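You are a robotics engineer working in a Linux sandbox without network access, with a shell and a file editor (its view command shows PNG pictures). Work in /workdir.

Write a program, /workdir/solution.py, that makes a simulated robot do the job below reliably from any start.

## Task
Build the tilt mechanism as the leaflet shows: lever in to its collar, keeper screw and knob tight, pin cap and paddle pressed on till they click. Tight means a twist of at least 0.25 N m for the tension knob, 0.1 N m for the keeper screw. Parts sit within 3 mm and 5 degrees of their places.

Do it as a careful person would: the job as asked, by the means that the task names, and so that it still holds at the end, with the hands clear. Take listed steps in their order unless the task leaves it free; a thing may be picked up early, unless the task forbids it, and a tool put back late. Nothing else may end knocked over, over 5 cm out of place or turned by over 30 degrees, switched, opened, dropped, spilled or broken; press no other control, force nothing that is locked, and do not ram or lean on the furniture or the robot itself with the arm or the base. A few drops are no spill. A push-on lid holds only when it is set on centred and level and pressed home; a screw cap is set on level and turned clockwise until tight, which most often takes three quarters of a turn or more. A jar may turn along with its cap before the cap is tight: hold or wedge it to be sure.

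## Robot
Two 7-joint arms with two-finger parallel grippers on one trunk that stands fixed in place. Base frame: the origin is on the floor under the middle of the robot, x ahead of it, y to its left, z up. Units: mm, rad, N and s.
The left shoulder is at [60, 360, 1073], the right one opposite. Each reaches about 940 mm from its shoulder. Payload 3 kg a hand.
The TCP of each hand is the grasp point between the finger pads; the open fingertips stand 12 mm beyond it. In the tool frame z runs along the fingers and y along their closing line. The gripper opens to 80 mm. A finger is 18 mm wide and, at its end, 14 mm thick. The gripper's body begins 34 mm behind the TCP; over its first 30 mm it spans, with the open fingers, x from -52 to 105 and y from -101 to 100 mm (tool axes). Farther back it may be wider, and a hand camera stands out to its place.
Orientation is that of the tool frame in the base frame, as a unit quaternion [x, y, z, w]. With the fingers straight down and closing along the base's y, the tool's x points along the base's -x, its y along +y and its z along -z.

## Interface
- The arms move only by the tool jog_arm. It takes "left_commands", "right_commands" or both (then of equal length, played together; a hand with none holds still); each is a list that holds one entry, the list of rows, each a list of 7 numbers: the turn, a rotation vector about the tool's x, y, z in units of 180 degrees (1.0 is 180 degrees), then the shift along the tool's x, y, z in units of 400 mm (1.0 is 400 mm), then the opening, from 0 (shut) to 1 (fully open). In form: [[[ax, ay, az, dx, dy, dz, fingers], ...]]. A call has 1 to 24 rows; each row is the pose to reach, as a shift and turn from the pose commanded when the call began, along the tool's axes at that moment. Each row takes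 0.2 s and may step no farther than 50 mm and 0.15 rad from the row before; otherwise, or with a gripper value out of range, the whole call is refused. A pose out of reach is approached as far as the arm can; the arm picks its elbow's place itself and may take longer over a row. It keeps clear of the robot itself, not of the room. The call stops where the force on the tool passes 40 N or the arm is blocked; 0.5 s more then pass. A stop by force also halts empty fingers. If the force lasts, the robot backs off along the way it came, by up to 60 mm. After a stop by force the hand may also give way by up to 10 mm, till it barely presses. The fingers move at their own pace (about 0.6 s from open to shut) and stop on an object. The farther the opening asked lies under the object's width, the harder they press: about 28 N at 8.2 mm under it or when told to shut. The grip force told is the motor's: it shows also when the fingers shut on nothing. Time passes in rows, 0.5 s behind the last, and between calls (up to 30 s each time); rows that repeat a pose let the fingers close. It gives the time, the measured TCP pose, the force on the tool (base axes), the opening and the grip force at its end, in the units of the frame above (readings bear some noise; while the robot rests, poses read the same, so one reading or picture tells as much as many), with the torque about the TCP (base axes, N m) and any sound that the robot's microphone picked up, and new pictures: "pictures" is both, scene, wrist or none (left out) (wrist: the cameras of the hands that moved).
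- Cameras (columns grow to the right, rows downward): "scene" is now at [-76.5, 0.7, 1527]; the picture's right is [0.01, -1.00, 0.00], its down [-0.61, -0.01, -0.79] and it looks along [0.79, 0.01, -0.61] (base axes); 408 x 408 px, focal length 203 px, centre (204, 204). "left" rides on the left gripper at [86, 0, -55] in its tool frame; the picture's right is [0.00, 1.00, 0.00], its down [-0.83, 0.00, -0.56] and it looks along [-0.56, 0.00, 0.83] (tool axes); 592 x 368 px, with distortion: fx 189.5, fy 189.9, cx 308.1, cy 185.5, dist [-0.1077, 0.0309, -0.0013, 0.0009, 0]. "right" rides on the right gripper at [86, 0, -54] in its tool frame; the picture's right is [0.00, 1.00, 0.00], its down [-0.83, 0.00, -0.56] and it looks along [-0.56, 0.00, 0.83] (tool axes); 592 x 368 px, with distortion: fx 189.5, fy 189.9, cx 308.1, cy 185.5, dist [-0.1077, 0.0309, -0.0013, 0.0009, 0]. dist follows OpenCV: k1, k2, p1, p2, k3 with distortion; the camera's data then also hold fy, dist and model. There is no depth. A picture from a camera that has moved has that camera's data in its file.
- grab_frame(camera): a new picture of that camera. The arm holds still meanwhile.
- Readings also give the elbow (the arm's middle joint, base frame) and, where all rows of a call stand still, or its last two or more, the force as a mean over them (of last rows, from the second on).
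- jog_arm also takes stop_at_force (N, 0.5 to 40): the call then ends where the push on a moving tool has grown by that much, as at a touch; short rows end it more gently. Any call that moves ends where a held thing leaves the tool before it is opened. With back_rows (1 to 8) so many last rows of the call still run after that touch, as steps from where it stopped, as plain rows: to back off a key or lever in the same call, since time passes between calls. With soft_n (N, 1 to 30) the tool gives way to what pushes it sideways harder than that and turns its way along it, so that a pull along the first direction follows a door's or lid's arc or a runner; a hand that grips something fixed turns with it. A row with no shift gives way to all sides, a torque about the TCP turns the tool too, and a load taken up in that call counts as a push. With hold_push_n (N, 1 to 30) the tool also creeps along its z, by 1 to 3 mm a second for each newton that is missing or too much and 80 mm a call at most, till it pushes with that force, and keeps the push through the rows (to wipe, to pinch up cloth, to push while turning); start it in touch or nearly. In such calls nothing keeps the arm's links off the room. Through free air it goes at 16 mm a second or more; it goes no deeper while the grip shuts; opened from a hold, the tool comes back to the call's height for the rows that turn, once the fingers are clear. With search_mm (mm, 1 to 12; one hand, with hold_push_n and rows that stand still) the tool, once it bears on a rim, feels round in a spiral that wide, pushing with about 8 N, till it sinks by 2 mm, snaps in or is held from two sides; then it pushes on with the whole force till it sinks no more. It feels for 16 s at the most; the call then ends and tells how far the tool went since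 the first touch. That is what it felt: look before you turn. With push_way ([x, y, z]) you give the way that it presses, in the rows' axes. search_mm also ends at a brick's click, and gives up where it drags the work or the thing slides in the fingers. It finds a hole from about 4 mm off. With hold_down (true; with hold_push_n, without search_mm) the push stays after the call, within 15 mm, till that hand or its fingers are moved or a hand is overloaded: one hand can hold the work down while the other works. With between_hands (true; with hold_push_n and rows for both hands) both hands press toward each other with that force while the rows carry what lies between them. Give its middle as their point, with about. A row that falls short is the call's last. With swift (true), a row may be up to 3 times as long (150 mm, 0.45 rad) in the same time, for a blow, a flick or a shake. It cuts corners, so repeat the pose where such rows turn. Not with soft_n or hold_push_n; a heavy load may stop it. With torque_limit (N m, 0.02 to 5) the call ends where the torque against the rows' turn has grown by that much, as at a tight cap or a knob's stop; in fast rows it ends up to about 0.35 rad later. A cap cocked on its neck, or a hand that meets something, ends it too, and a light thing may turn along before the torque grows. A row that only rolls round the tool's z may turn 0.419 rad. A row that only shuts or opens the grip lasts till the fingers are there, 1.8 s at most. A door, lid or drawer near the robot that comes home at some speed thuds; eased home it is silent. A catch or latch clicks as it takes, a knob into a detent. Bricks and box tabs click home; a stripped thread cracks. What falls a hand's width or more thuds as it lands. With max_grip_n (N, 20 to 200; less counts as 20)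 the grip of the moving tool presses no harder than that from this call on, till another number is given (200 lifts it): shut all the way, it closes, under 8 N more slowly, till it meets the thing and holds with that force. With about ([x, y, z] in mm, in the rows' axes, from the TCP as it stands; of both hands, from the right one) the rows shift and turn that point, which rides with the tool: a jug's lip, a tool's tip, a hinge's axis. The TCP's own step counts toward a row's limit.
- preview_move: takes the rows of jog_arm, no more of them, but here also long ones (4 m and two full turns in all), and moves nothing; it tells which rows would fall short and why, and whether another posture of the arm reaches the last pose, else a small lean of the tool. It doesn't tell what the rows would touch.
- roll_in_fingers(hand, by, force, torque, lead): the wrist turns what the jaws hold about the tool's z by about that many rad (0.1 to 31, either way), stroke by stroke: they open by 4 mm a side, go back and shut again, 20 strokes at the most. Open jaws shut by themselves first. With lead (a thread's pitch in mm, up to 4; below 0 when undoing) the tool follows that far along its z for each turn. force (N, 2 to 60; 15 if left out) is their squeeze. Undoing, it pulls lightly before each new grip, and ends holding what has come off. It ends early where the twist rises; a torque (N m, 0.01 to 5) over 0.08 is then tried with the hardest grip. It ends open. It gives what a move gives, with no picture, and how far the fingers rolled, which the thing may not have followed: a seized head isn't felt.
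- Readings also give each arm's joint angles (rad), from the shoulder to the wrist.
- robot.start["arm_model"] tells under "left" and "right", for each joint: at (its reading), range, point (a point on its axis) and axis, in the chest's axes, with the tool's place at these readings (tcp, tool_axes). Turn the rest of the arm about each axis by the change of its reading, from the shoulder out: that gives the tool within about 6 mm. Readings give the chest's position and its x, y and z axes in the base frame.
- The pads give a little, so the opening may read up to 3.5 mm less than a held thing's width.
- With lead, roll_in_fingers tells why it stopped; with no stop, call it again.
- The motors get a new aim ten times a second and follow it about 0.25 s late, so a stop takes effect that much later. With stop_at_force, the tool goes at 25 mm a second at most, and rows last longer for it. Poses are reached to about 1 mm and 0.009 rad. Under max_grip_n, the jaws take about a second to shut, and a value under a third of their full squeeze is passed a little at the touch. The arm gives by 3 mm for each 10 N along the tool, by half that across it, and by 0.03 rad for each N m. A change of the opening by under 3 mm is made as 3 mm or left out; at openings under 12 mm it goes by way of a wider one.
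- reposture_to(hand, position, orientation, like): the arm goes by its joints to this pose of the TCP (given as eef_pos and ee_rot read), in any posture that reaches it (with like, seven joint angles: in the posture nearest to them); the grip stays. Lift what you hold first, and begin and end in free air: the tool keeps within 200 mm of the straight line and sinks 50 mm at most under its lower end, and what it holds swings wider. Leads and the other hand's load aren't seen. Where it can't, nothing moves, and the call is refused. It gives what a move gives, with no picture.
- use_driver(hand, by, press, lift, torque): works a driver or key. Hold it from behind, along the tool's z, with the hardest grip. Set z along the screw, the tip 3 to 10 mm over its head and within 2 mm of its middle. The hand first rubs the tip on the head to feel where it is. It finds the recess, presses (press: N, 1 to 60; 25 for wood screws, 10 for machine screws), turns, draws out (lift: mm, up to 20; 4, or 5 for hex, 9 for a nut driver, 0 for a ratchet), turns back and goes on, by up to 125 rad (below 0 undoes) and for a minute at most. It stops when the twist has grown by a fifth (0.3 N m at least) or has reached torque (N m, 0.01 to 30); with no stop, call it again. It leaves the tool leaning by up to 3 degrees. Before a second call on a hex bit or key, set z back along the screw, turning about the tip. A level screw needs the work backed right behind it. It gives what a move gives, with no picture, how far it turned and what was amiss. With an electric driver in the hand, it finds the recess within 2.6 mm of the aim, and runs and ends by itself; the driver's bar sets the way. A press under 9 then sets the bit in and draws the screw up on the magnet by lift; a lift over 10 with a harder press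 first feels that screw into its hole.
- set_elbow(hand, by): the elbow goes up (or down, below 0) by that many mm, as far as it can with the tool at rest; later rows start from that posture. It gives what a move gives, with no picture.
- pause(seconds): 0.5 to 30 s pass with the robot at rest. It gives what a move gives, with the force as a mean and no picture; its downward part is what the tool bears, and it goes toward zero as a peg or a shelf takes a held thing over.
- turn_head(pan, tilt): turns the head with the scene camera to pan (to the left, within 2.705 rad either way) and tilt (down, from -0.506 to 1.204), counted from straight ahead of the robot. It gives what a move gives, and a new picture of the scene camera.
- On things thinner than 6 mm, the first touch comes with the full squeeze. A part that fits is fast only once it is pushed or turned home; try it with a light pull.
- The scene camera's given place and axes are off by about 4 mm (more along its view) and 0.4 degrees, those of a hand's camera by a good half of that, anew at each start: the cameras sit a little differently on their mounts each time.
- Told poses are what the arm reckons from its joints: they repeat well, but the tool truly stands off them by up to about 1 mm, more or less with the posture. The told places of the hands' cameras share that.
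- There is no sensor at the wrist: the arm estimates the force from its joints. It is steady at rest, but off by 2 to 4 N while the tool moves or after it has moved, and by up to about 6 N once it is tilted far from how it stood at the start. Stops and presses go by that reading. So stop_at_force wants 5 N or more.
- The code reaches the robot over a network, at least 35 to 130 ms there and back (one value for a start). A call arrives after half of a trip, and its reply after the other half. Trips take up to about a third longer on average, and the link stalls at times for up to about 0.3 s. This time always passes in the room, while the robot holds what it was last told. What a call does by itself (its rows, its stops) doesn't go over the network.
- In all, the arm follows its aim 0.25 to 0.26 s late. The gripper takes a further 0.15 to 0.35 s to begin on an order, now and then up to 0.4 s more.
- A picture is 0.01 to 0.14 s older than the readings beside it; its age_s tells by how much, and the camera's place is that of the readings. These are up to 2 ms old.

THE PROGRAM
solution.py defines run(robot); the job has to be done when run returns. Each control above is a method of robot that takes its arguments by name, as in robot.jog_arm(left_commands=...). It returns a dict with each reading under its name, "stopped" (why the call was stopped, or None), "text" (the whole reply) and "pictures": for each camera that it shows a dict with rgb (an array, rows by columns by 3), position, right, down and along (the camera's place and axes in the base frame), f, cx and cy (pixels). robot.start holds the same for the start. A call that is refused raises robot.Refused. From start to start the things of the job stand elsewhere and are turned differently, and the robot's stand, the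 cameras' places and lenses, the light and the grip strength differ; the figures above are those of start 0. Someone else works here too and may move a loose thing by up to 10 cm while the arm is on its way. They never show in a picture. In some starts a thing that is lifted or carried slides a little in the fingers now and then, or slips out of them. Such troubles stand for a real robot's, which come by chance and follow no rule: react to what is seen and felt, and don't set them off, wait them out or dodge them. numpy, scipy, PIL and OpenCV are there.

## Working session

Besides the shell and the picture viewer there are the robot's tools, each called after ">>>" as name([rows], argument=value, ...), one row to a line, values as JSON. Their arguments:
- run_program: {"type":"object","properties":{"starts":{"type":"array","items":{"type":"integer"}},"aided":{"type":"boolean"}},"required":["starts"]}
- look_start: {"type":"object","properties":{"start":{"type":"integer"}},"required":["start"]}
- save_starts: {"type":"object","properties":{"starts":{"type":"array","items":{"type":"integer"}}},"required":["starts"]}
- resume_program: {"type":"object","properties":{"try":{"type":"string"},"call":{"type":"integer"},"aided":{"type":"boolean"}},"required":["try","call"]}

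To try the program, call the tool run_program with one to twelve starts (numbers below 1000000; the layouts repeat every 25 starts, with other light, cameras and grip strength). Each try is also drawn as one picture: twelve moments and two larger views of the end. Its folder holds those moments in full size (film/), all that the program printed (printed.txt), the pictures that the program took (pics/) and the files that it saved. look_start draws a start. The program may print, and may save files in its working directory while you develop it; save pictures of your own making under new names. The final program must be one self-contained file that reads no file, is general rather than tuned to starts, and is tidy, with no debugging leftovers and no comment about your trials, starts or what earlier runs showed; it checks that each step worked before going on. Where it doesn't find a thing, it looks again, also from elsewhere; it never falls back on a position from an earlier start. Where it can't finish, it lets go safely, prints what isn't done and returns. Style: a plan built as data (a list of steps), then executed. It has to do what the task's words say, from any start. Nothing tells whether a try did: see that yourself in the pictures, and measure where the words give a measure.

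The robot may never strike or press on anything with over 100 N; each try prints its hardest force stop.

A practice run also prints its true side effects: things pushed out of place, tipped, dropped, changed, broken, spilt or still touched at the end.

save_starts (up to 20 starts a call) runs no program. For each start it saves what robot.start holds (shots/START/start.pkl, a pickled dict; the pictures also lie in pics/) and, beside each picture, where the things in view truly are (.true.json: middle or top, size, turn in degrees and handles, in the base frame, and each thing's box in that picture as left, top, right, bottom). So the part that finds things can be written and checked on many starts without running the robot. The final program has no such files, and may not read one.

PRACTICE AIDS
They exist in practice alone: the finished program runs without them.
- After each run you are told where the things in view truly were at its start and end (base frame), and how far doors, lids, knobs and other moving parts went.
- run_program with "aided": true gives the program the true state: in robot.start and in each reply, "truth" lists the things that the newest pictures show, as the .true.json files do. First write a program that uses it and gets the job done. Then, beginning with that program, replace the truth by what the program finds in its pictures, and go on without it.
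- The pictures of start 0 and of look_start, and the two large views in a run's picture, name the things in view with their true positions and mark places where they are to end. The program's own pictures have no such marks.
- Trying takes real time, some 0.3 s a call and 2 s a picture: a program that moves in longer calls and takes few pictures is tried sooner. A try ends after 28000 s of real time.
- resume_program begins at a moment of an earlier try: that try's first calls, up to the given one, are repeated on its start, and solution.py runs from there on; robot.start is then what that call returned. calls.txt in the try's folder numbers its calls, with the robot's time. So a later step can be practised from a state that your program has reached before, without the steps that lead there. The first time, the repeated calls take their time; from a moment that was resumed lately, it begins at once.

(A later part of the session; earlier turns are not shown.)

```bash
cd /workdir && ls && wc -l src/*.py dev/*.py
```

```text
__pycache__
dev
pics
runs
shots
solution.py
src
start0
tmp
   244 src/a_geometry.py
   121 src/b_models.py
   110 src/b_parts.py
   184 src/c_camera.py
   202 src/c_camera2.py
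   205 src/d_hand.py
   168 src/e_bench.py
   195 src/f_sight.py
   198 src/g_moves.py
   417 src/h_steps.py
    47 dev/base.py
    32 dev/camlib.py
    21 dev/col1.py
    17 dev/d1.py
    12 dev/d2.py
    82 dev/dry.py
    34 dev/ev_knob.py
    24 dev/ev_plate.py
    26 dev/exp1.py
    22 dev/exp10.py
    59 dev/exp11.py
    10 dev/exp12.py
    35 dev/exp2.py
    37 dev/exp3.py
    17 dev/exp4.py
    25 dev/exp5.py
    26 dev/exp6.py
    11 dev/exp7.py
    17 dev/exp8.py
    30 dev/exp9.py
    37 dev/explib.py
   113 dev/fitlib.py
     7 dev/k1.py
    11 dev/k2.py
    19 dev/k3.py
    10 dev/k4.py
    35 dev/k5.py
    38 dev/k6.py
    50 dev/kin.py
   129 dev/lab.py
   133 dev/logx.py
    29 dev/ls.py
    44 dev/m_fing.py
    57 dev/m_parts.py
    33 dev/m_plate.py
    16 dev/mont.py
    67 dev/off.py
    28 dev/offshot.py
    12 dev/s1.py
    15 dev/s10.py
    16 dev/s11.py
    10 dev/s12.py
    12 dev/s13.py
    37 dev/s2.py
    23 dev/s3.py
    43 dev/s4.py
    14 dev/s5.py
    16 dev/s6.py
    21 dev/s7.py
    15 dev/s8.py
    14 dev/s9.py
    58 dev/sr.py
     5 dev/sr2.py
    10 dev/surv.py
     8 dev/t1.py
    24 dev/t2.py
     6 dev/t3.py
    21 dev/t4.py
    16 dev/t5.py
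    11 dev/t6.py
    15 dev/t7.py
    12 dev/t8.py
    10 dev/table.py
     5 dev/tipdata.py
    11 dev/tr.py
    33 dev/view.py
  3977 total
```

```bash
cd /workdir && cat src/h_steps.py
```

```text
# ---------------------------------------------------------------- the steps

KNOB_LEAD = 1.5
NUDGES = [np.zeros(3)] * 2 + [apply(turn(Z, degrees), (size, 0, 0)) for size, degrees in
                              ((1, 90), (1, 270), (1, 0), (1, 180), (2, 45), (2, 225), (2, 135), (2, 315), (2.5, 180), (2.5, 0))]
# The screwdriver's pose as it passes from hand to hand, and the left hand's grips from behind.
# The two hands close crosswise, so that each one's pads true up what the other's leave free.
MEETING = frame((0, 4, 3), (620, -130, 920))
FROM_BEHIND = grips(180, 33, (0,), (90, 270))
# Where the left hand holds against the push of the right one.
BACKINGS = {"cap": SEATS["pin"] @ shift(0, 0, 91.5), "paddle": frame(Y, (LEVER_HOLE[0], 33, 36))}


def clear_ground(bench, poses):
    """Moves aside what stands where the plate is to come."""
    for name in movable(bench):
        if min(gap(SHAPES["plate"], pose, apply(bench.pose(name), SHAPES[name].cloud)) for pose in poses) < 9:
            set_aside(bench, name)


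def hold_board(bench, hand):
    """Presses the board down with the shut fingers; the push lasts till the hand is moved."""
    spots = apply(bench.board, list(itertools.product((-150, -110, -70, -30), hand.side * np.arange(260, 440, 35), [17])))
    ways = [[shift(spot + up * Z) @ turn(Z, roll) @ DOWN for up in (0, 70)] for spot in spots for roll in (0, 45, -45, 90, -90)]
    best, _ = bench.rate(hand, ways, 0, bench.cloud(hand), tight=6)
    if best is None:
        raise Trouble("there is no room to hold the board")
    bench.travel(hand, ways[best][1], 0)
    hand.feel(shift(0, 0, -8) @ ways[best][0], step=3)
    hand.rows([hand.aim] * 6, hold_push_n=20, hold_down=True)


def draw_plate(bench):
    """Hooks the shut fingers behind the nearer cheek and draws the plate toward the robot."""
    plate = bench.poses["plate"]
    toward = -np.sign(plate[0, 1]) * plate[:3, 1]
    pull = toward * np.clip(plate[0, 3] - 790, 30, 90)
    clear_ground(bench, [shift(share * pull) @ plate for share in (0.5, 1)])
    hooks = [shift(10 * toward) @ plate @ shift(-5, 0, 52) @ turn(Z, 90 * np.sign(plate[0, 1])) @ turn(Y, pitch) @ DOWN
             for pitch in (-15, -22, -29)]
    rated = [(*bench.rate(hand, [[hook, shift(0, 0, 40) @ hook] for hook in hooks], 0, bench.points()), hand) for hand in bench.hands]
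    best, _, hand = min(rated, key=lambda r: r[1])
    if best is None:
        raise Trouble("the plate is out of reach")
    bench.park(hand)
    hold_board(bench, hand.other)
    bench.travel(hand, shift(0, 0, 40) @ hooks[best], 0)
    if not hand.feel(hooks[best], step=4):
        hand.feel(shift(pull + 10 * toward + 14 * Z) @ hooks[best], force=36, step=5)
    hand.feel(shift(-6 * toward) @ hand.aim, shift(0, 0, 40) @ hand.aim, force=15, step=5)
    hand.other.line(shift(0, 0, 30) @ hand.other.aim, step=6)


def bring_plate(bench):
    work = bench.board @ WORK
    clear_ground(bench, [work])
    if "plate" not in bench.poses:
        locate(bench, "plate")
    if apart(bench.poses["plate"], work) > 6:
        if not transfer(bench, bench.hands, "plate", on_floor(bench.poses["plate"]), on_floor(work), False, movable(bench)):
            draw_plate(bench)
            withdraw(bench)
            survey(bench)  # the board may have slid along
        hand = fetch(bench, "plate", on_floor(work), bench.hands).hand
        set_down(bench, hand, on_floor(work))
    sight_plate(bench, bench.left)
    if apart(bench.poses["plate"], work) > 10:
        raise Trouble("the plate is not at the place for the work")


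def bring(bench, name):
    """Fetches a part and holds it before its seat; returns the turn that it has there."""
    hand = bench.hand_for(name)
    if bench.watcher is not hand:
        sight_plate(bench, hand)
    fetch(bench, name, in_seat(bench, name), [hand])
    return approach(bench, hand, in_seat(bench, name))


def take_aim(bench, hand):
    """Measures the load and, where enough of it shows, the plate in one picture."""
    shot = hand.look()
    shot.blockers.append((hand.other.shape(), hand.other.pose))
    if hand.held != DRIVER:
        check_load(bench, hand, shot)
    found = fit_plate(bench, bench.poses["plate"], [shot], 1.5, (4, 3, 2, 1.5))
    if found.support > 0.3 and found.count > 100:
        bench.poses["plate"] = found.pose


def insert(bench, hand, spin):
    """Slides the load into its seat by feel; where it bears on something, tries a little to the sides."""
    name, part = hand.held, PARTS[hand.held]
    take_aim(bench, hand)
    seat, way = bench.seat(name), np.array(part.way, float)
    at = lambda point: seat @ shift(point) @ spin @ hand.grip.pose
    hand.feel(at(way[0]))
    depth = way[0, 2]
    for count, nudge in enumerate(NUDGES):
        ahead = [(*way[np.abs(way[:, 2] - depth).argmin(), :2], depth), *way[way[:, 2] < depth], way[-1] - 3 * Z]
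        hand.feel(*(at(point + nudge) for point in ahead), force=part.push if count else 6, step=part.pace)
        if not hand.bears(hand.grip):
            raise Trouble(f"the {name} has left the fingers")
        depth = (inv(seat) @ bench.pose(name))[2, 3]
        if depth - way[-1, 2] <= part.home:
            bench.mounted[name] = inv(bench.poses["plate"]) @ seat @ shift(way[-1])
            return
        hand.line(shift(4 * seat[:3, 2]) @ hand.aim, step=4)
        depth += 4
    hand.feel(shift((way[0, 2] - depth) * seat[:3, 2]) @ hand.aim, force=20, step=4)
    raise Trouble(f"the {name} does not go in")


def mount(bench, name):
    hand = bench.hand_for(name)
    if name not in bench.mounted:
        insert(bench, hand, bring(bench, name))
        let_go(hand)
    check_seat(bench, hand, name)


def set_screw(bench, name):
    mount(bench, name)
    check_seat(bench, bench.right, "keeper")


def touch(bench, hand, spot):
    """Sets the shut fingertips against a spot whose z points out of it; returns the force read before the touch."""
    pitches = [(pitch, spin) for pitch in (-28, -40, -55, 40, 55) for spin in range(0, 360, 15)]
    tips = [turn(Z, spin) @ turn(Y, pitch) @ DOWN @ shift(9.2 * np.sign(pitch), 0, -12.4) for pitch, spin in pitches]
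    ways = [[spot @ shift(0, 0, out) @ tip for out in (4, 10, 20)] for tip in tips]
    best, _ = bench.rate(hand, ways, 0, bench.cloud(hand), [abs(pitch) / 15 for pitch, _ in pitches], 0)
    if best is None:
        raise Trouble(f"the {hand.name} hand has no room to press")
    bench.travel(hand, ways[best][-1], 0)
    hand.feel(ways[best][0], step=4)
    idle = hand.force
    if not hand.feel(spot @ shift(0, 0, -8) @ tips[best], force=5, step=1):
        raise Trouble(f"the {hand.name} hand felt nothing to press on")
    return idle


def clicked(bench):
    return any("snap" in sound or "click" in sound for hand in bench.hands for sound in hand.sounds)


def squeeze(bench, idles):
    """Presses with both hands across the plate, equally hard and harder step by step, till it clicks; then eases off."""
    left, right = bench.hands
    ways, starts = [-hand.side * bench.poses["plate"][:3, 1] for hand in bench.hands], [hand.aim for hand in bench.hands]
    for force in (8, 14, 20, 25, 29, 33, 36, 42, 50):
        goals = [shift(way * np.clip((force + (hand.force - idle) @ way) / 2.4, 0, 6)) @ hand.aim
                 for hand, way, idle in zip(bench.hands, ways, idles)]
        reply = left.rows([blend(left.aim, goals[0], 0.5), goals[0]], partner=[blend(right.aim, goals[1], 0.5), goals[1]])
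        if clicked(bench) or reply["stopped"]:
            break
    eased = [[blend(hand.aim, shift(-12 * way) @ start, share) for share in np.linspace(0, 1, 9)[1:]]
             for hand, way, start in zip(bench.hands, ways, starts)]
    left.rows(eased[0], partner=eased[1])


def press_on(bench, name):
    """The right hand pushes a part on till it clicks, while the left one holds against it."""
    left, right = bench.hands
    if name == "paddle" and name not in bench.mounted:
        bench.mounted["lever"] = check_seat(bench, right, "lever")
    spin = None if name in bench.mounted else bring(bench, name)
    if spin is not None:
        left.sounds, right.sounds = [], []
    if not clicked(bench):
        idle = touch(bench, left, bench.poses["plate"] @ BACKINGS[name])
        if spin is not None:
            insert(bench, right, spin)
            let_go(right)
            if seated(bench, name, [right.look()]) is None:
                left.feel(shift(15 * bench.poses["plate"][:3, 1]) @ left.aim, force=15, step=5)
                check_seat(bench, right, name)
                idle = touch(bench, left, bench.poses["plate"] @ BACKINGS[name])
        if not clicked(bench):
            squeeze(bench, (idle, touch(bench, right, bench.pose(name) @ shift(0, 0, SHAPES[name].size[2] + 2))))
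        left.feel(shift(15 * bench.poses["plate"][:3, 1]) @ left.aim, force=15, step=5)
    check_seat(bench, right, name)
    if not clicked(bench):
        raise Trouble(f"the {name} has not clicked")


def screw_on_knob(bench):
    """Sets the knob on the stud and turns it till it is down and tight."""
    hand = bench.left
    if "knob" in bench.mounted:
        grip, place = PARTS["knob"].grips[0], on_floor(bench.pose("knob"))
        cost, pose = access(bench, hand, "knob", grip, place, bench.cloud(hand, "knob"))
        if cost == np.inf:
            raise Trouble("there is no room to turn the knob")
        bench.travel(hand, shift(0, 0, 50) @ pose @ grip.pose, grip.width + 12)
        hand.feel(pose @ grip.pose, step=4)
    else:
        insert(bench, hand, bring(bench, "knob"))
        grip, hand.held, hand.grip = hand.grip, None, None
    to_go, tight = (bench.mounted["knob"] - SEATS["knob"])[2, 3], False
    for _ in range(8):
        reply = hand.work("roll_in_fingers", by=20, force=30, torque=0.4, lead=KNOB_LEAD)
        to_go, tight = to_go - reply["fingers rolled"] * KNOB_LEAD / (2 * np.pi), "twist" in (reply["stopped"] or "")
        if reply["stopped"] or to_go < -5:
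            break
    if tight and to_go > 3.5:  # it has jammed on the way down
        hand.work("roll_in_fingers", by=-3, force=30, torque=1, lead=-KNOB_LEAD)
    bench.mounted["knob"] = SEATS["knob"] @ shift(0, 0, 0 if tight and to_go < 3.5 else np.clip(to_go, 5, 10))
    hand.asked = 0
    hand.fingers(grip.width + 10)
    hand.feel(shift(0, 0, 45) @ hand.aim, force=12, step=5)
    if not (tight and to_go < 3.5):
        raise Trouble("the knob is not down and tight")
    check_seat(bench, hand, "knob")


def hand_over(bench, giver, choices):
    """Passes the screwdriver to the other hand, which takes it in one of the given grips."""
    taker = giver.other
    bench.park(taker)
    bench.travel(giver, MEETING @ giver.grip.pose)
    shots = [giver.look()]
    check_load(bench, giver, shots[0])
    ways = [[bench.pose(DRIVER) @ grip.pose @ shift(0, 0, -out) for out in (0, 25, 55)] for grip in choices]
    best, _ = bench.rate(taker, ways, 46, bench.cloud(taker), [grip.cost for grip in choices])
    if best is None:
        raise Trouble("there is no room to pass the screwdriver")
    bench.travel(taker, ways[best][-1], 46)
    shots.append(taker.look())
    shots[1].blockers.append((giver.shape(), giver.pose))
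    pose = fit(SHAPES[DRIVER], bench.pose(DRIVER), shots, (1.5, 1.5, 1.5, 1, 1, 1)).pose
    if not taker.feel(pose @ choices[best].pose, force=8, step=5):
        taker.fingers(0)
    if not taker.bears(choices[best]):
        taker.fingers(46)
        taker.feel(ways[best][-1], force=15, step=5)
        raise Trouble(f"the {taker.name} hand did not get hold of the screwdriver")
    taker.held, taker.move, taker.grip = DRIVER, replace(giver.move, grip=choices[best]), choices[best]
    giver.grip = replace(giver.grip, width=38)
    let_go(giver)
    giver.line(giver.aim @ shift(0, 0, -50), step=15)
    bench.park(giver)


def sight_tip(hand):
    """Measures where the screwdriver's tip is: how far out by a touch on the board below, and how far aside by sight."""
    touched, length = hand.feel(shift(0, 0, -70) @ hand.aim, force=5), hand.pose[2, 3] - BOARD
    hand.line(shift(0, 0, 45) @ hand.aim, step=10)
    tip = find_tip(hand.look(), length) if touched and hand.bears(hand.grip) else None
    if tip is None:
        raise Trouble("the tip of the screwdriver is not to be seen")
    hand.grip = replace(hand.grip, pose=shift(-hand.move.grip.pose[:3, 3]) @ hand.move.grip.pose @ swing(tip, Z) @ shift(-tip))
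    return tip


def true_up(bench, hand):
    """Stands the screwdriver on the board and circles over its tip, ever closer, till it sits straight and firm in the fingers."""
    spots = apply(bench.board, list(itertools.product(range(-110, 1, 10), range(100, 390, 10), [0])))
    spot = spots[cKDTree(bench.points(DRIVER)[:, :2]).query(spots[:, :2])[0].argmax()]
    approach(bench, hand, Place(shift(spot), np.outer((20, 25), Z), 0))
    tip = sight_tip(hand)
    for _ in range(3):
        hand.line(shift(0, 0, -35) @ hand.aim, step=10)
        hand.feel(shift(0, 0, -25) @ hand.aim, force=5)
        over = hand.aim @ shift(tip[0], tip[1], 4)
        spiral = [over @ shift(apply(turn(Z, 1440 * share), (13 * min(8 * share, 1 - share), 0, 0))) for share in np.linspace(0, 1, 45)]
        hand.rows([hand.aim @ shift(0, 0, 4)] * 2 + spiral + [over])
        hand.line(shift(0, 0, 12) @ hand.aim, step=4)
        tip = sight_tip(hand)
        if norm(tip[:2]) < 3:
            return


def pick_driver(bench):
    locate(bench, DRIVER)
    pose = bench.poses[DRIVER]
    if bench.driver_home is None:
        bench.driver_home = pose
    move = transfer(bench, [bench.right], DRIVER, on_floor(pose), on_floor(pose), False)
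    if move:
        return pick(bench, move)
    fetch(bench, DRIVER, on_floor(bench.driver_home), [bench.right])


def take_driver(bench):
    """Ends with the screwdriver held from behind by the left hand."""
    if bench.left.held != DRIVER:
        if bench.right.held != DRIVER:
            pick_driver(bench)
        hand_over(bench, bench.right, FROM_BEHIND)
    true_up(bench, bench.left)


def drive_screw(bench):
    """Turns the keeper screw in till it is down and tight."""
    take_driver(bench)
    hand, length = bench.left, SHAPES["screw"].size[2]
    head = lambda: bench.seat("screw") @ shift(0, 0, PARTS["screw"].way[-1][2] + length)
    approach(bench, hand, Place(head(), np.outer((6, 25), Z), 0))
    hand.line(about(hand.aim, bench.pose(DRIVER)[:3, 3], swing(hand.aim[:3, 2], -Z)))
    for height in (10, 4):
        take_aim(bench, hand)
        if hand.feel(shift((head() - bench.pose(DRIVER))[:3, 3] + height * Z) @ hand.aim, step=3):
            hand.line(shift(0, 0, 5) @ hand.aim, step=3)
    for _ in range(7):
        stopped = hand.work("use_driver", by=60, press=10, lift=4, torque=0.3)["stopped"]
        if stopped:
            break
    hand.feel(shift(0, 0, -10) @ hand.aim, force=5, step=1)
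    proud = (inv(bench.seat("screw")) @ bench.pose(DRIVER))[2, 3] - length + 1
    hand.line(shift(0, 0, 30) @ hand.aim, step=3)
    if "twist" not in (stopped or "") or abs(proud) > 3:
        raise Trouble(f"the keeper screw is not down and tight ({stopped})")
    bench.mounted["screw"], bench.screw_tight = SEATS["screw"], True


def return_driver(bench):
    home = bench.driver_home
    if bench.left.held == DRIVER:
        hand_over(bench, bench.left, PARTS[DRIVER].grips)
    if bench.right.held != DRIVER:
        pick_driver(bench)
    set_down(bench, bench.right, on_floor(home))
    locate(bench, DRIVER)
    if apart(bench.poses[DRIVER] @ turn(Z, -heading(inv(home) @ bench.poses[DRIVER])), home) > 20:
        raise Trouble("the screwdriver is not back in its place")


def withdraw(bench):
    for hand in bench.hands:
        bench.park(hand)


# ---------------------------------------------------------------- the plan

PLAN = [
    ("find the parts", survey),
    ("bring the plate within reach of both hands", bring_plate),
    ("calibrate the hand cameras on the plate", calibrate_cameras),
    ("set the rubber stop on its peg", mount, "stop"),
    ("lower the housing between the cheeks", mount, "housing"),
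    ("push the pivot pin through", mount, "pin"),
    ("press the pin cap on", press_on, "cap"),
    ("set the spring over the stud", mount, "spring"),
    ("set the sleeve over the spring", mount, "sleeve"),
    ("lay the washer on the spring", mount, "washer"),
    ("screw the tension knob on tight", screw_on_knob),
    ("push the lever in to its collar", mount, "lever"),
    ("set the keeper over the lever", mount, "keeper"),
    ("set the keeper screw in its hole", set_screw, "screw"),
    ("tighten the keeper screw", drive_screw),
    ("put the screwdriver back", return_driver),
    ("press the paddle on", press_on, "paddle"),
    ("stand the gas lift in the socket", mount, "gas lift"),
    ("take the hands away", withdraw),
]
TRIES = 5


def recover(bench):
    """After a trouble: notes what the hands have lost, and sets down what they still hold, except the screwdriver."""
    bench.watcher = None
    for hand in bench.hands:
        name = hand.held
        if name and not hand.bears(hand.grip):
            bench.poses[name] = grounded(name, bench.pose(name), BOARD)
            hand.held = hand.grip = None
        elif name == "plate":
            set_down(bench, hand, on_floor(bench.board @ WORK))
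        elif name and name != DRIVER:
            cloud, poses = bench.cloud(hand), itertools.chain([hand.move.source], (pose for _, pose in free_places(bench, name)))
            place = next((p for p in map(on_floor, poses) if access(bench, hand, name, hand.move.grip, p, cloud)[0] < np.inf), None)
            if place is None:
                raise Trouble(f"there is no place to set the {name} down")
            set_down(bench, hand, place)


def resume(bench, action):
    """Gets ready to try a step again; the keeper and its screw may have been upset as long as they are loose."""
    recover(bench)
    if action not in (drive_screw, return_driver) and any(hand.held == DRIVER for hand in bench.hands):
        return_driver(bench)
    for name in ("keeper", "screw"):
        if name in bench.mounted and not bench.screw_tight and not bench.right.held:
            check_seat(bench, bench.right, name)


def attempt(bench, action, *arguments):
    try:
        action(bench, *arguments)
        return True
    except Trouble as trouble:
        print(f"  trouble: {trouble}")
        return False


def give_up(bench, steps):
    for action in (recover, return_driver, withdraw):
        if "board" in bench.poses and (action is not return_driver or bench.driver_home is not None):
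            any(attempt(bench, action) for _ in range(2))
    print("Not done: " + "; ".join(title for title, *_ in steps))


def run(robot):
    bench, index, failures, went_well = Bench(robot), 0, [0] * len(PLAN), True
    while index < len(PLAN):
        title, action, *part = PLAN[index]
        print(title)
        went_well = (went_well or attempt(bench, resume, action)) and attempt(bench, action, *part)
        failures[index] += not went_well
        if failures[index] == TRIES:
            return give_up(bench, PLAN[index:])
        undone = [i for i, (_, _, *part) in enumerate(PLAN[:index]) if part and part[0] not in bench.mounted]
        index = min(undone + [index + went_well])
    print("The tilt mechanism is built.")
```

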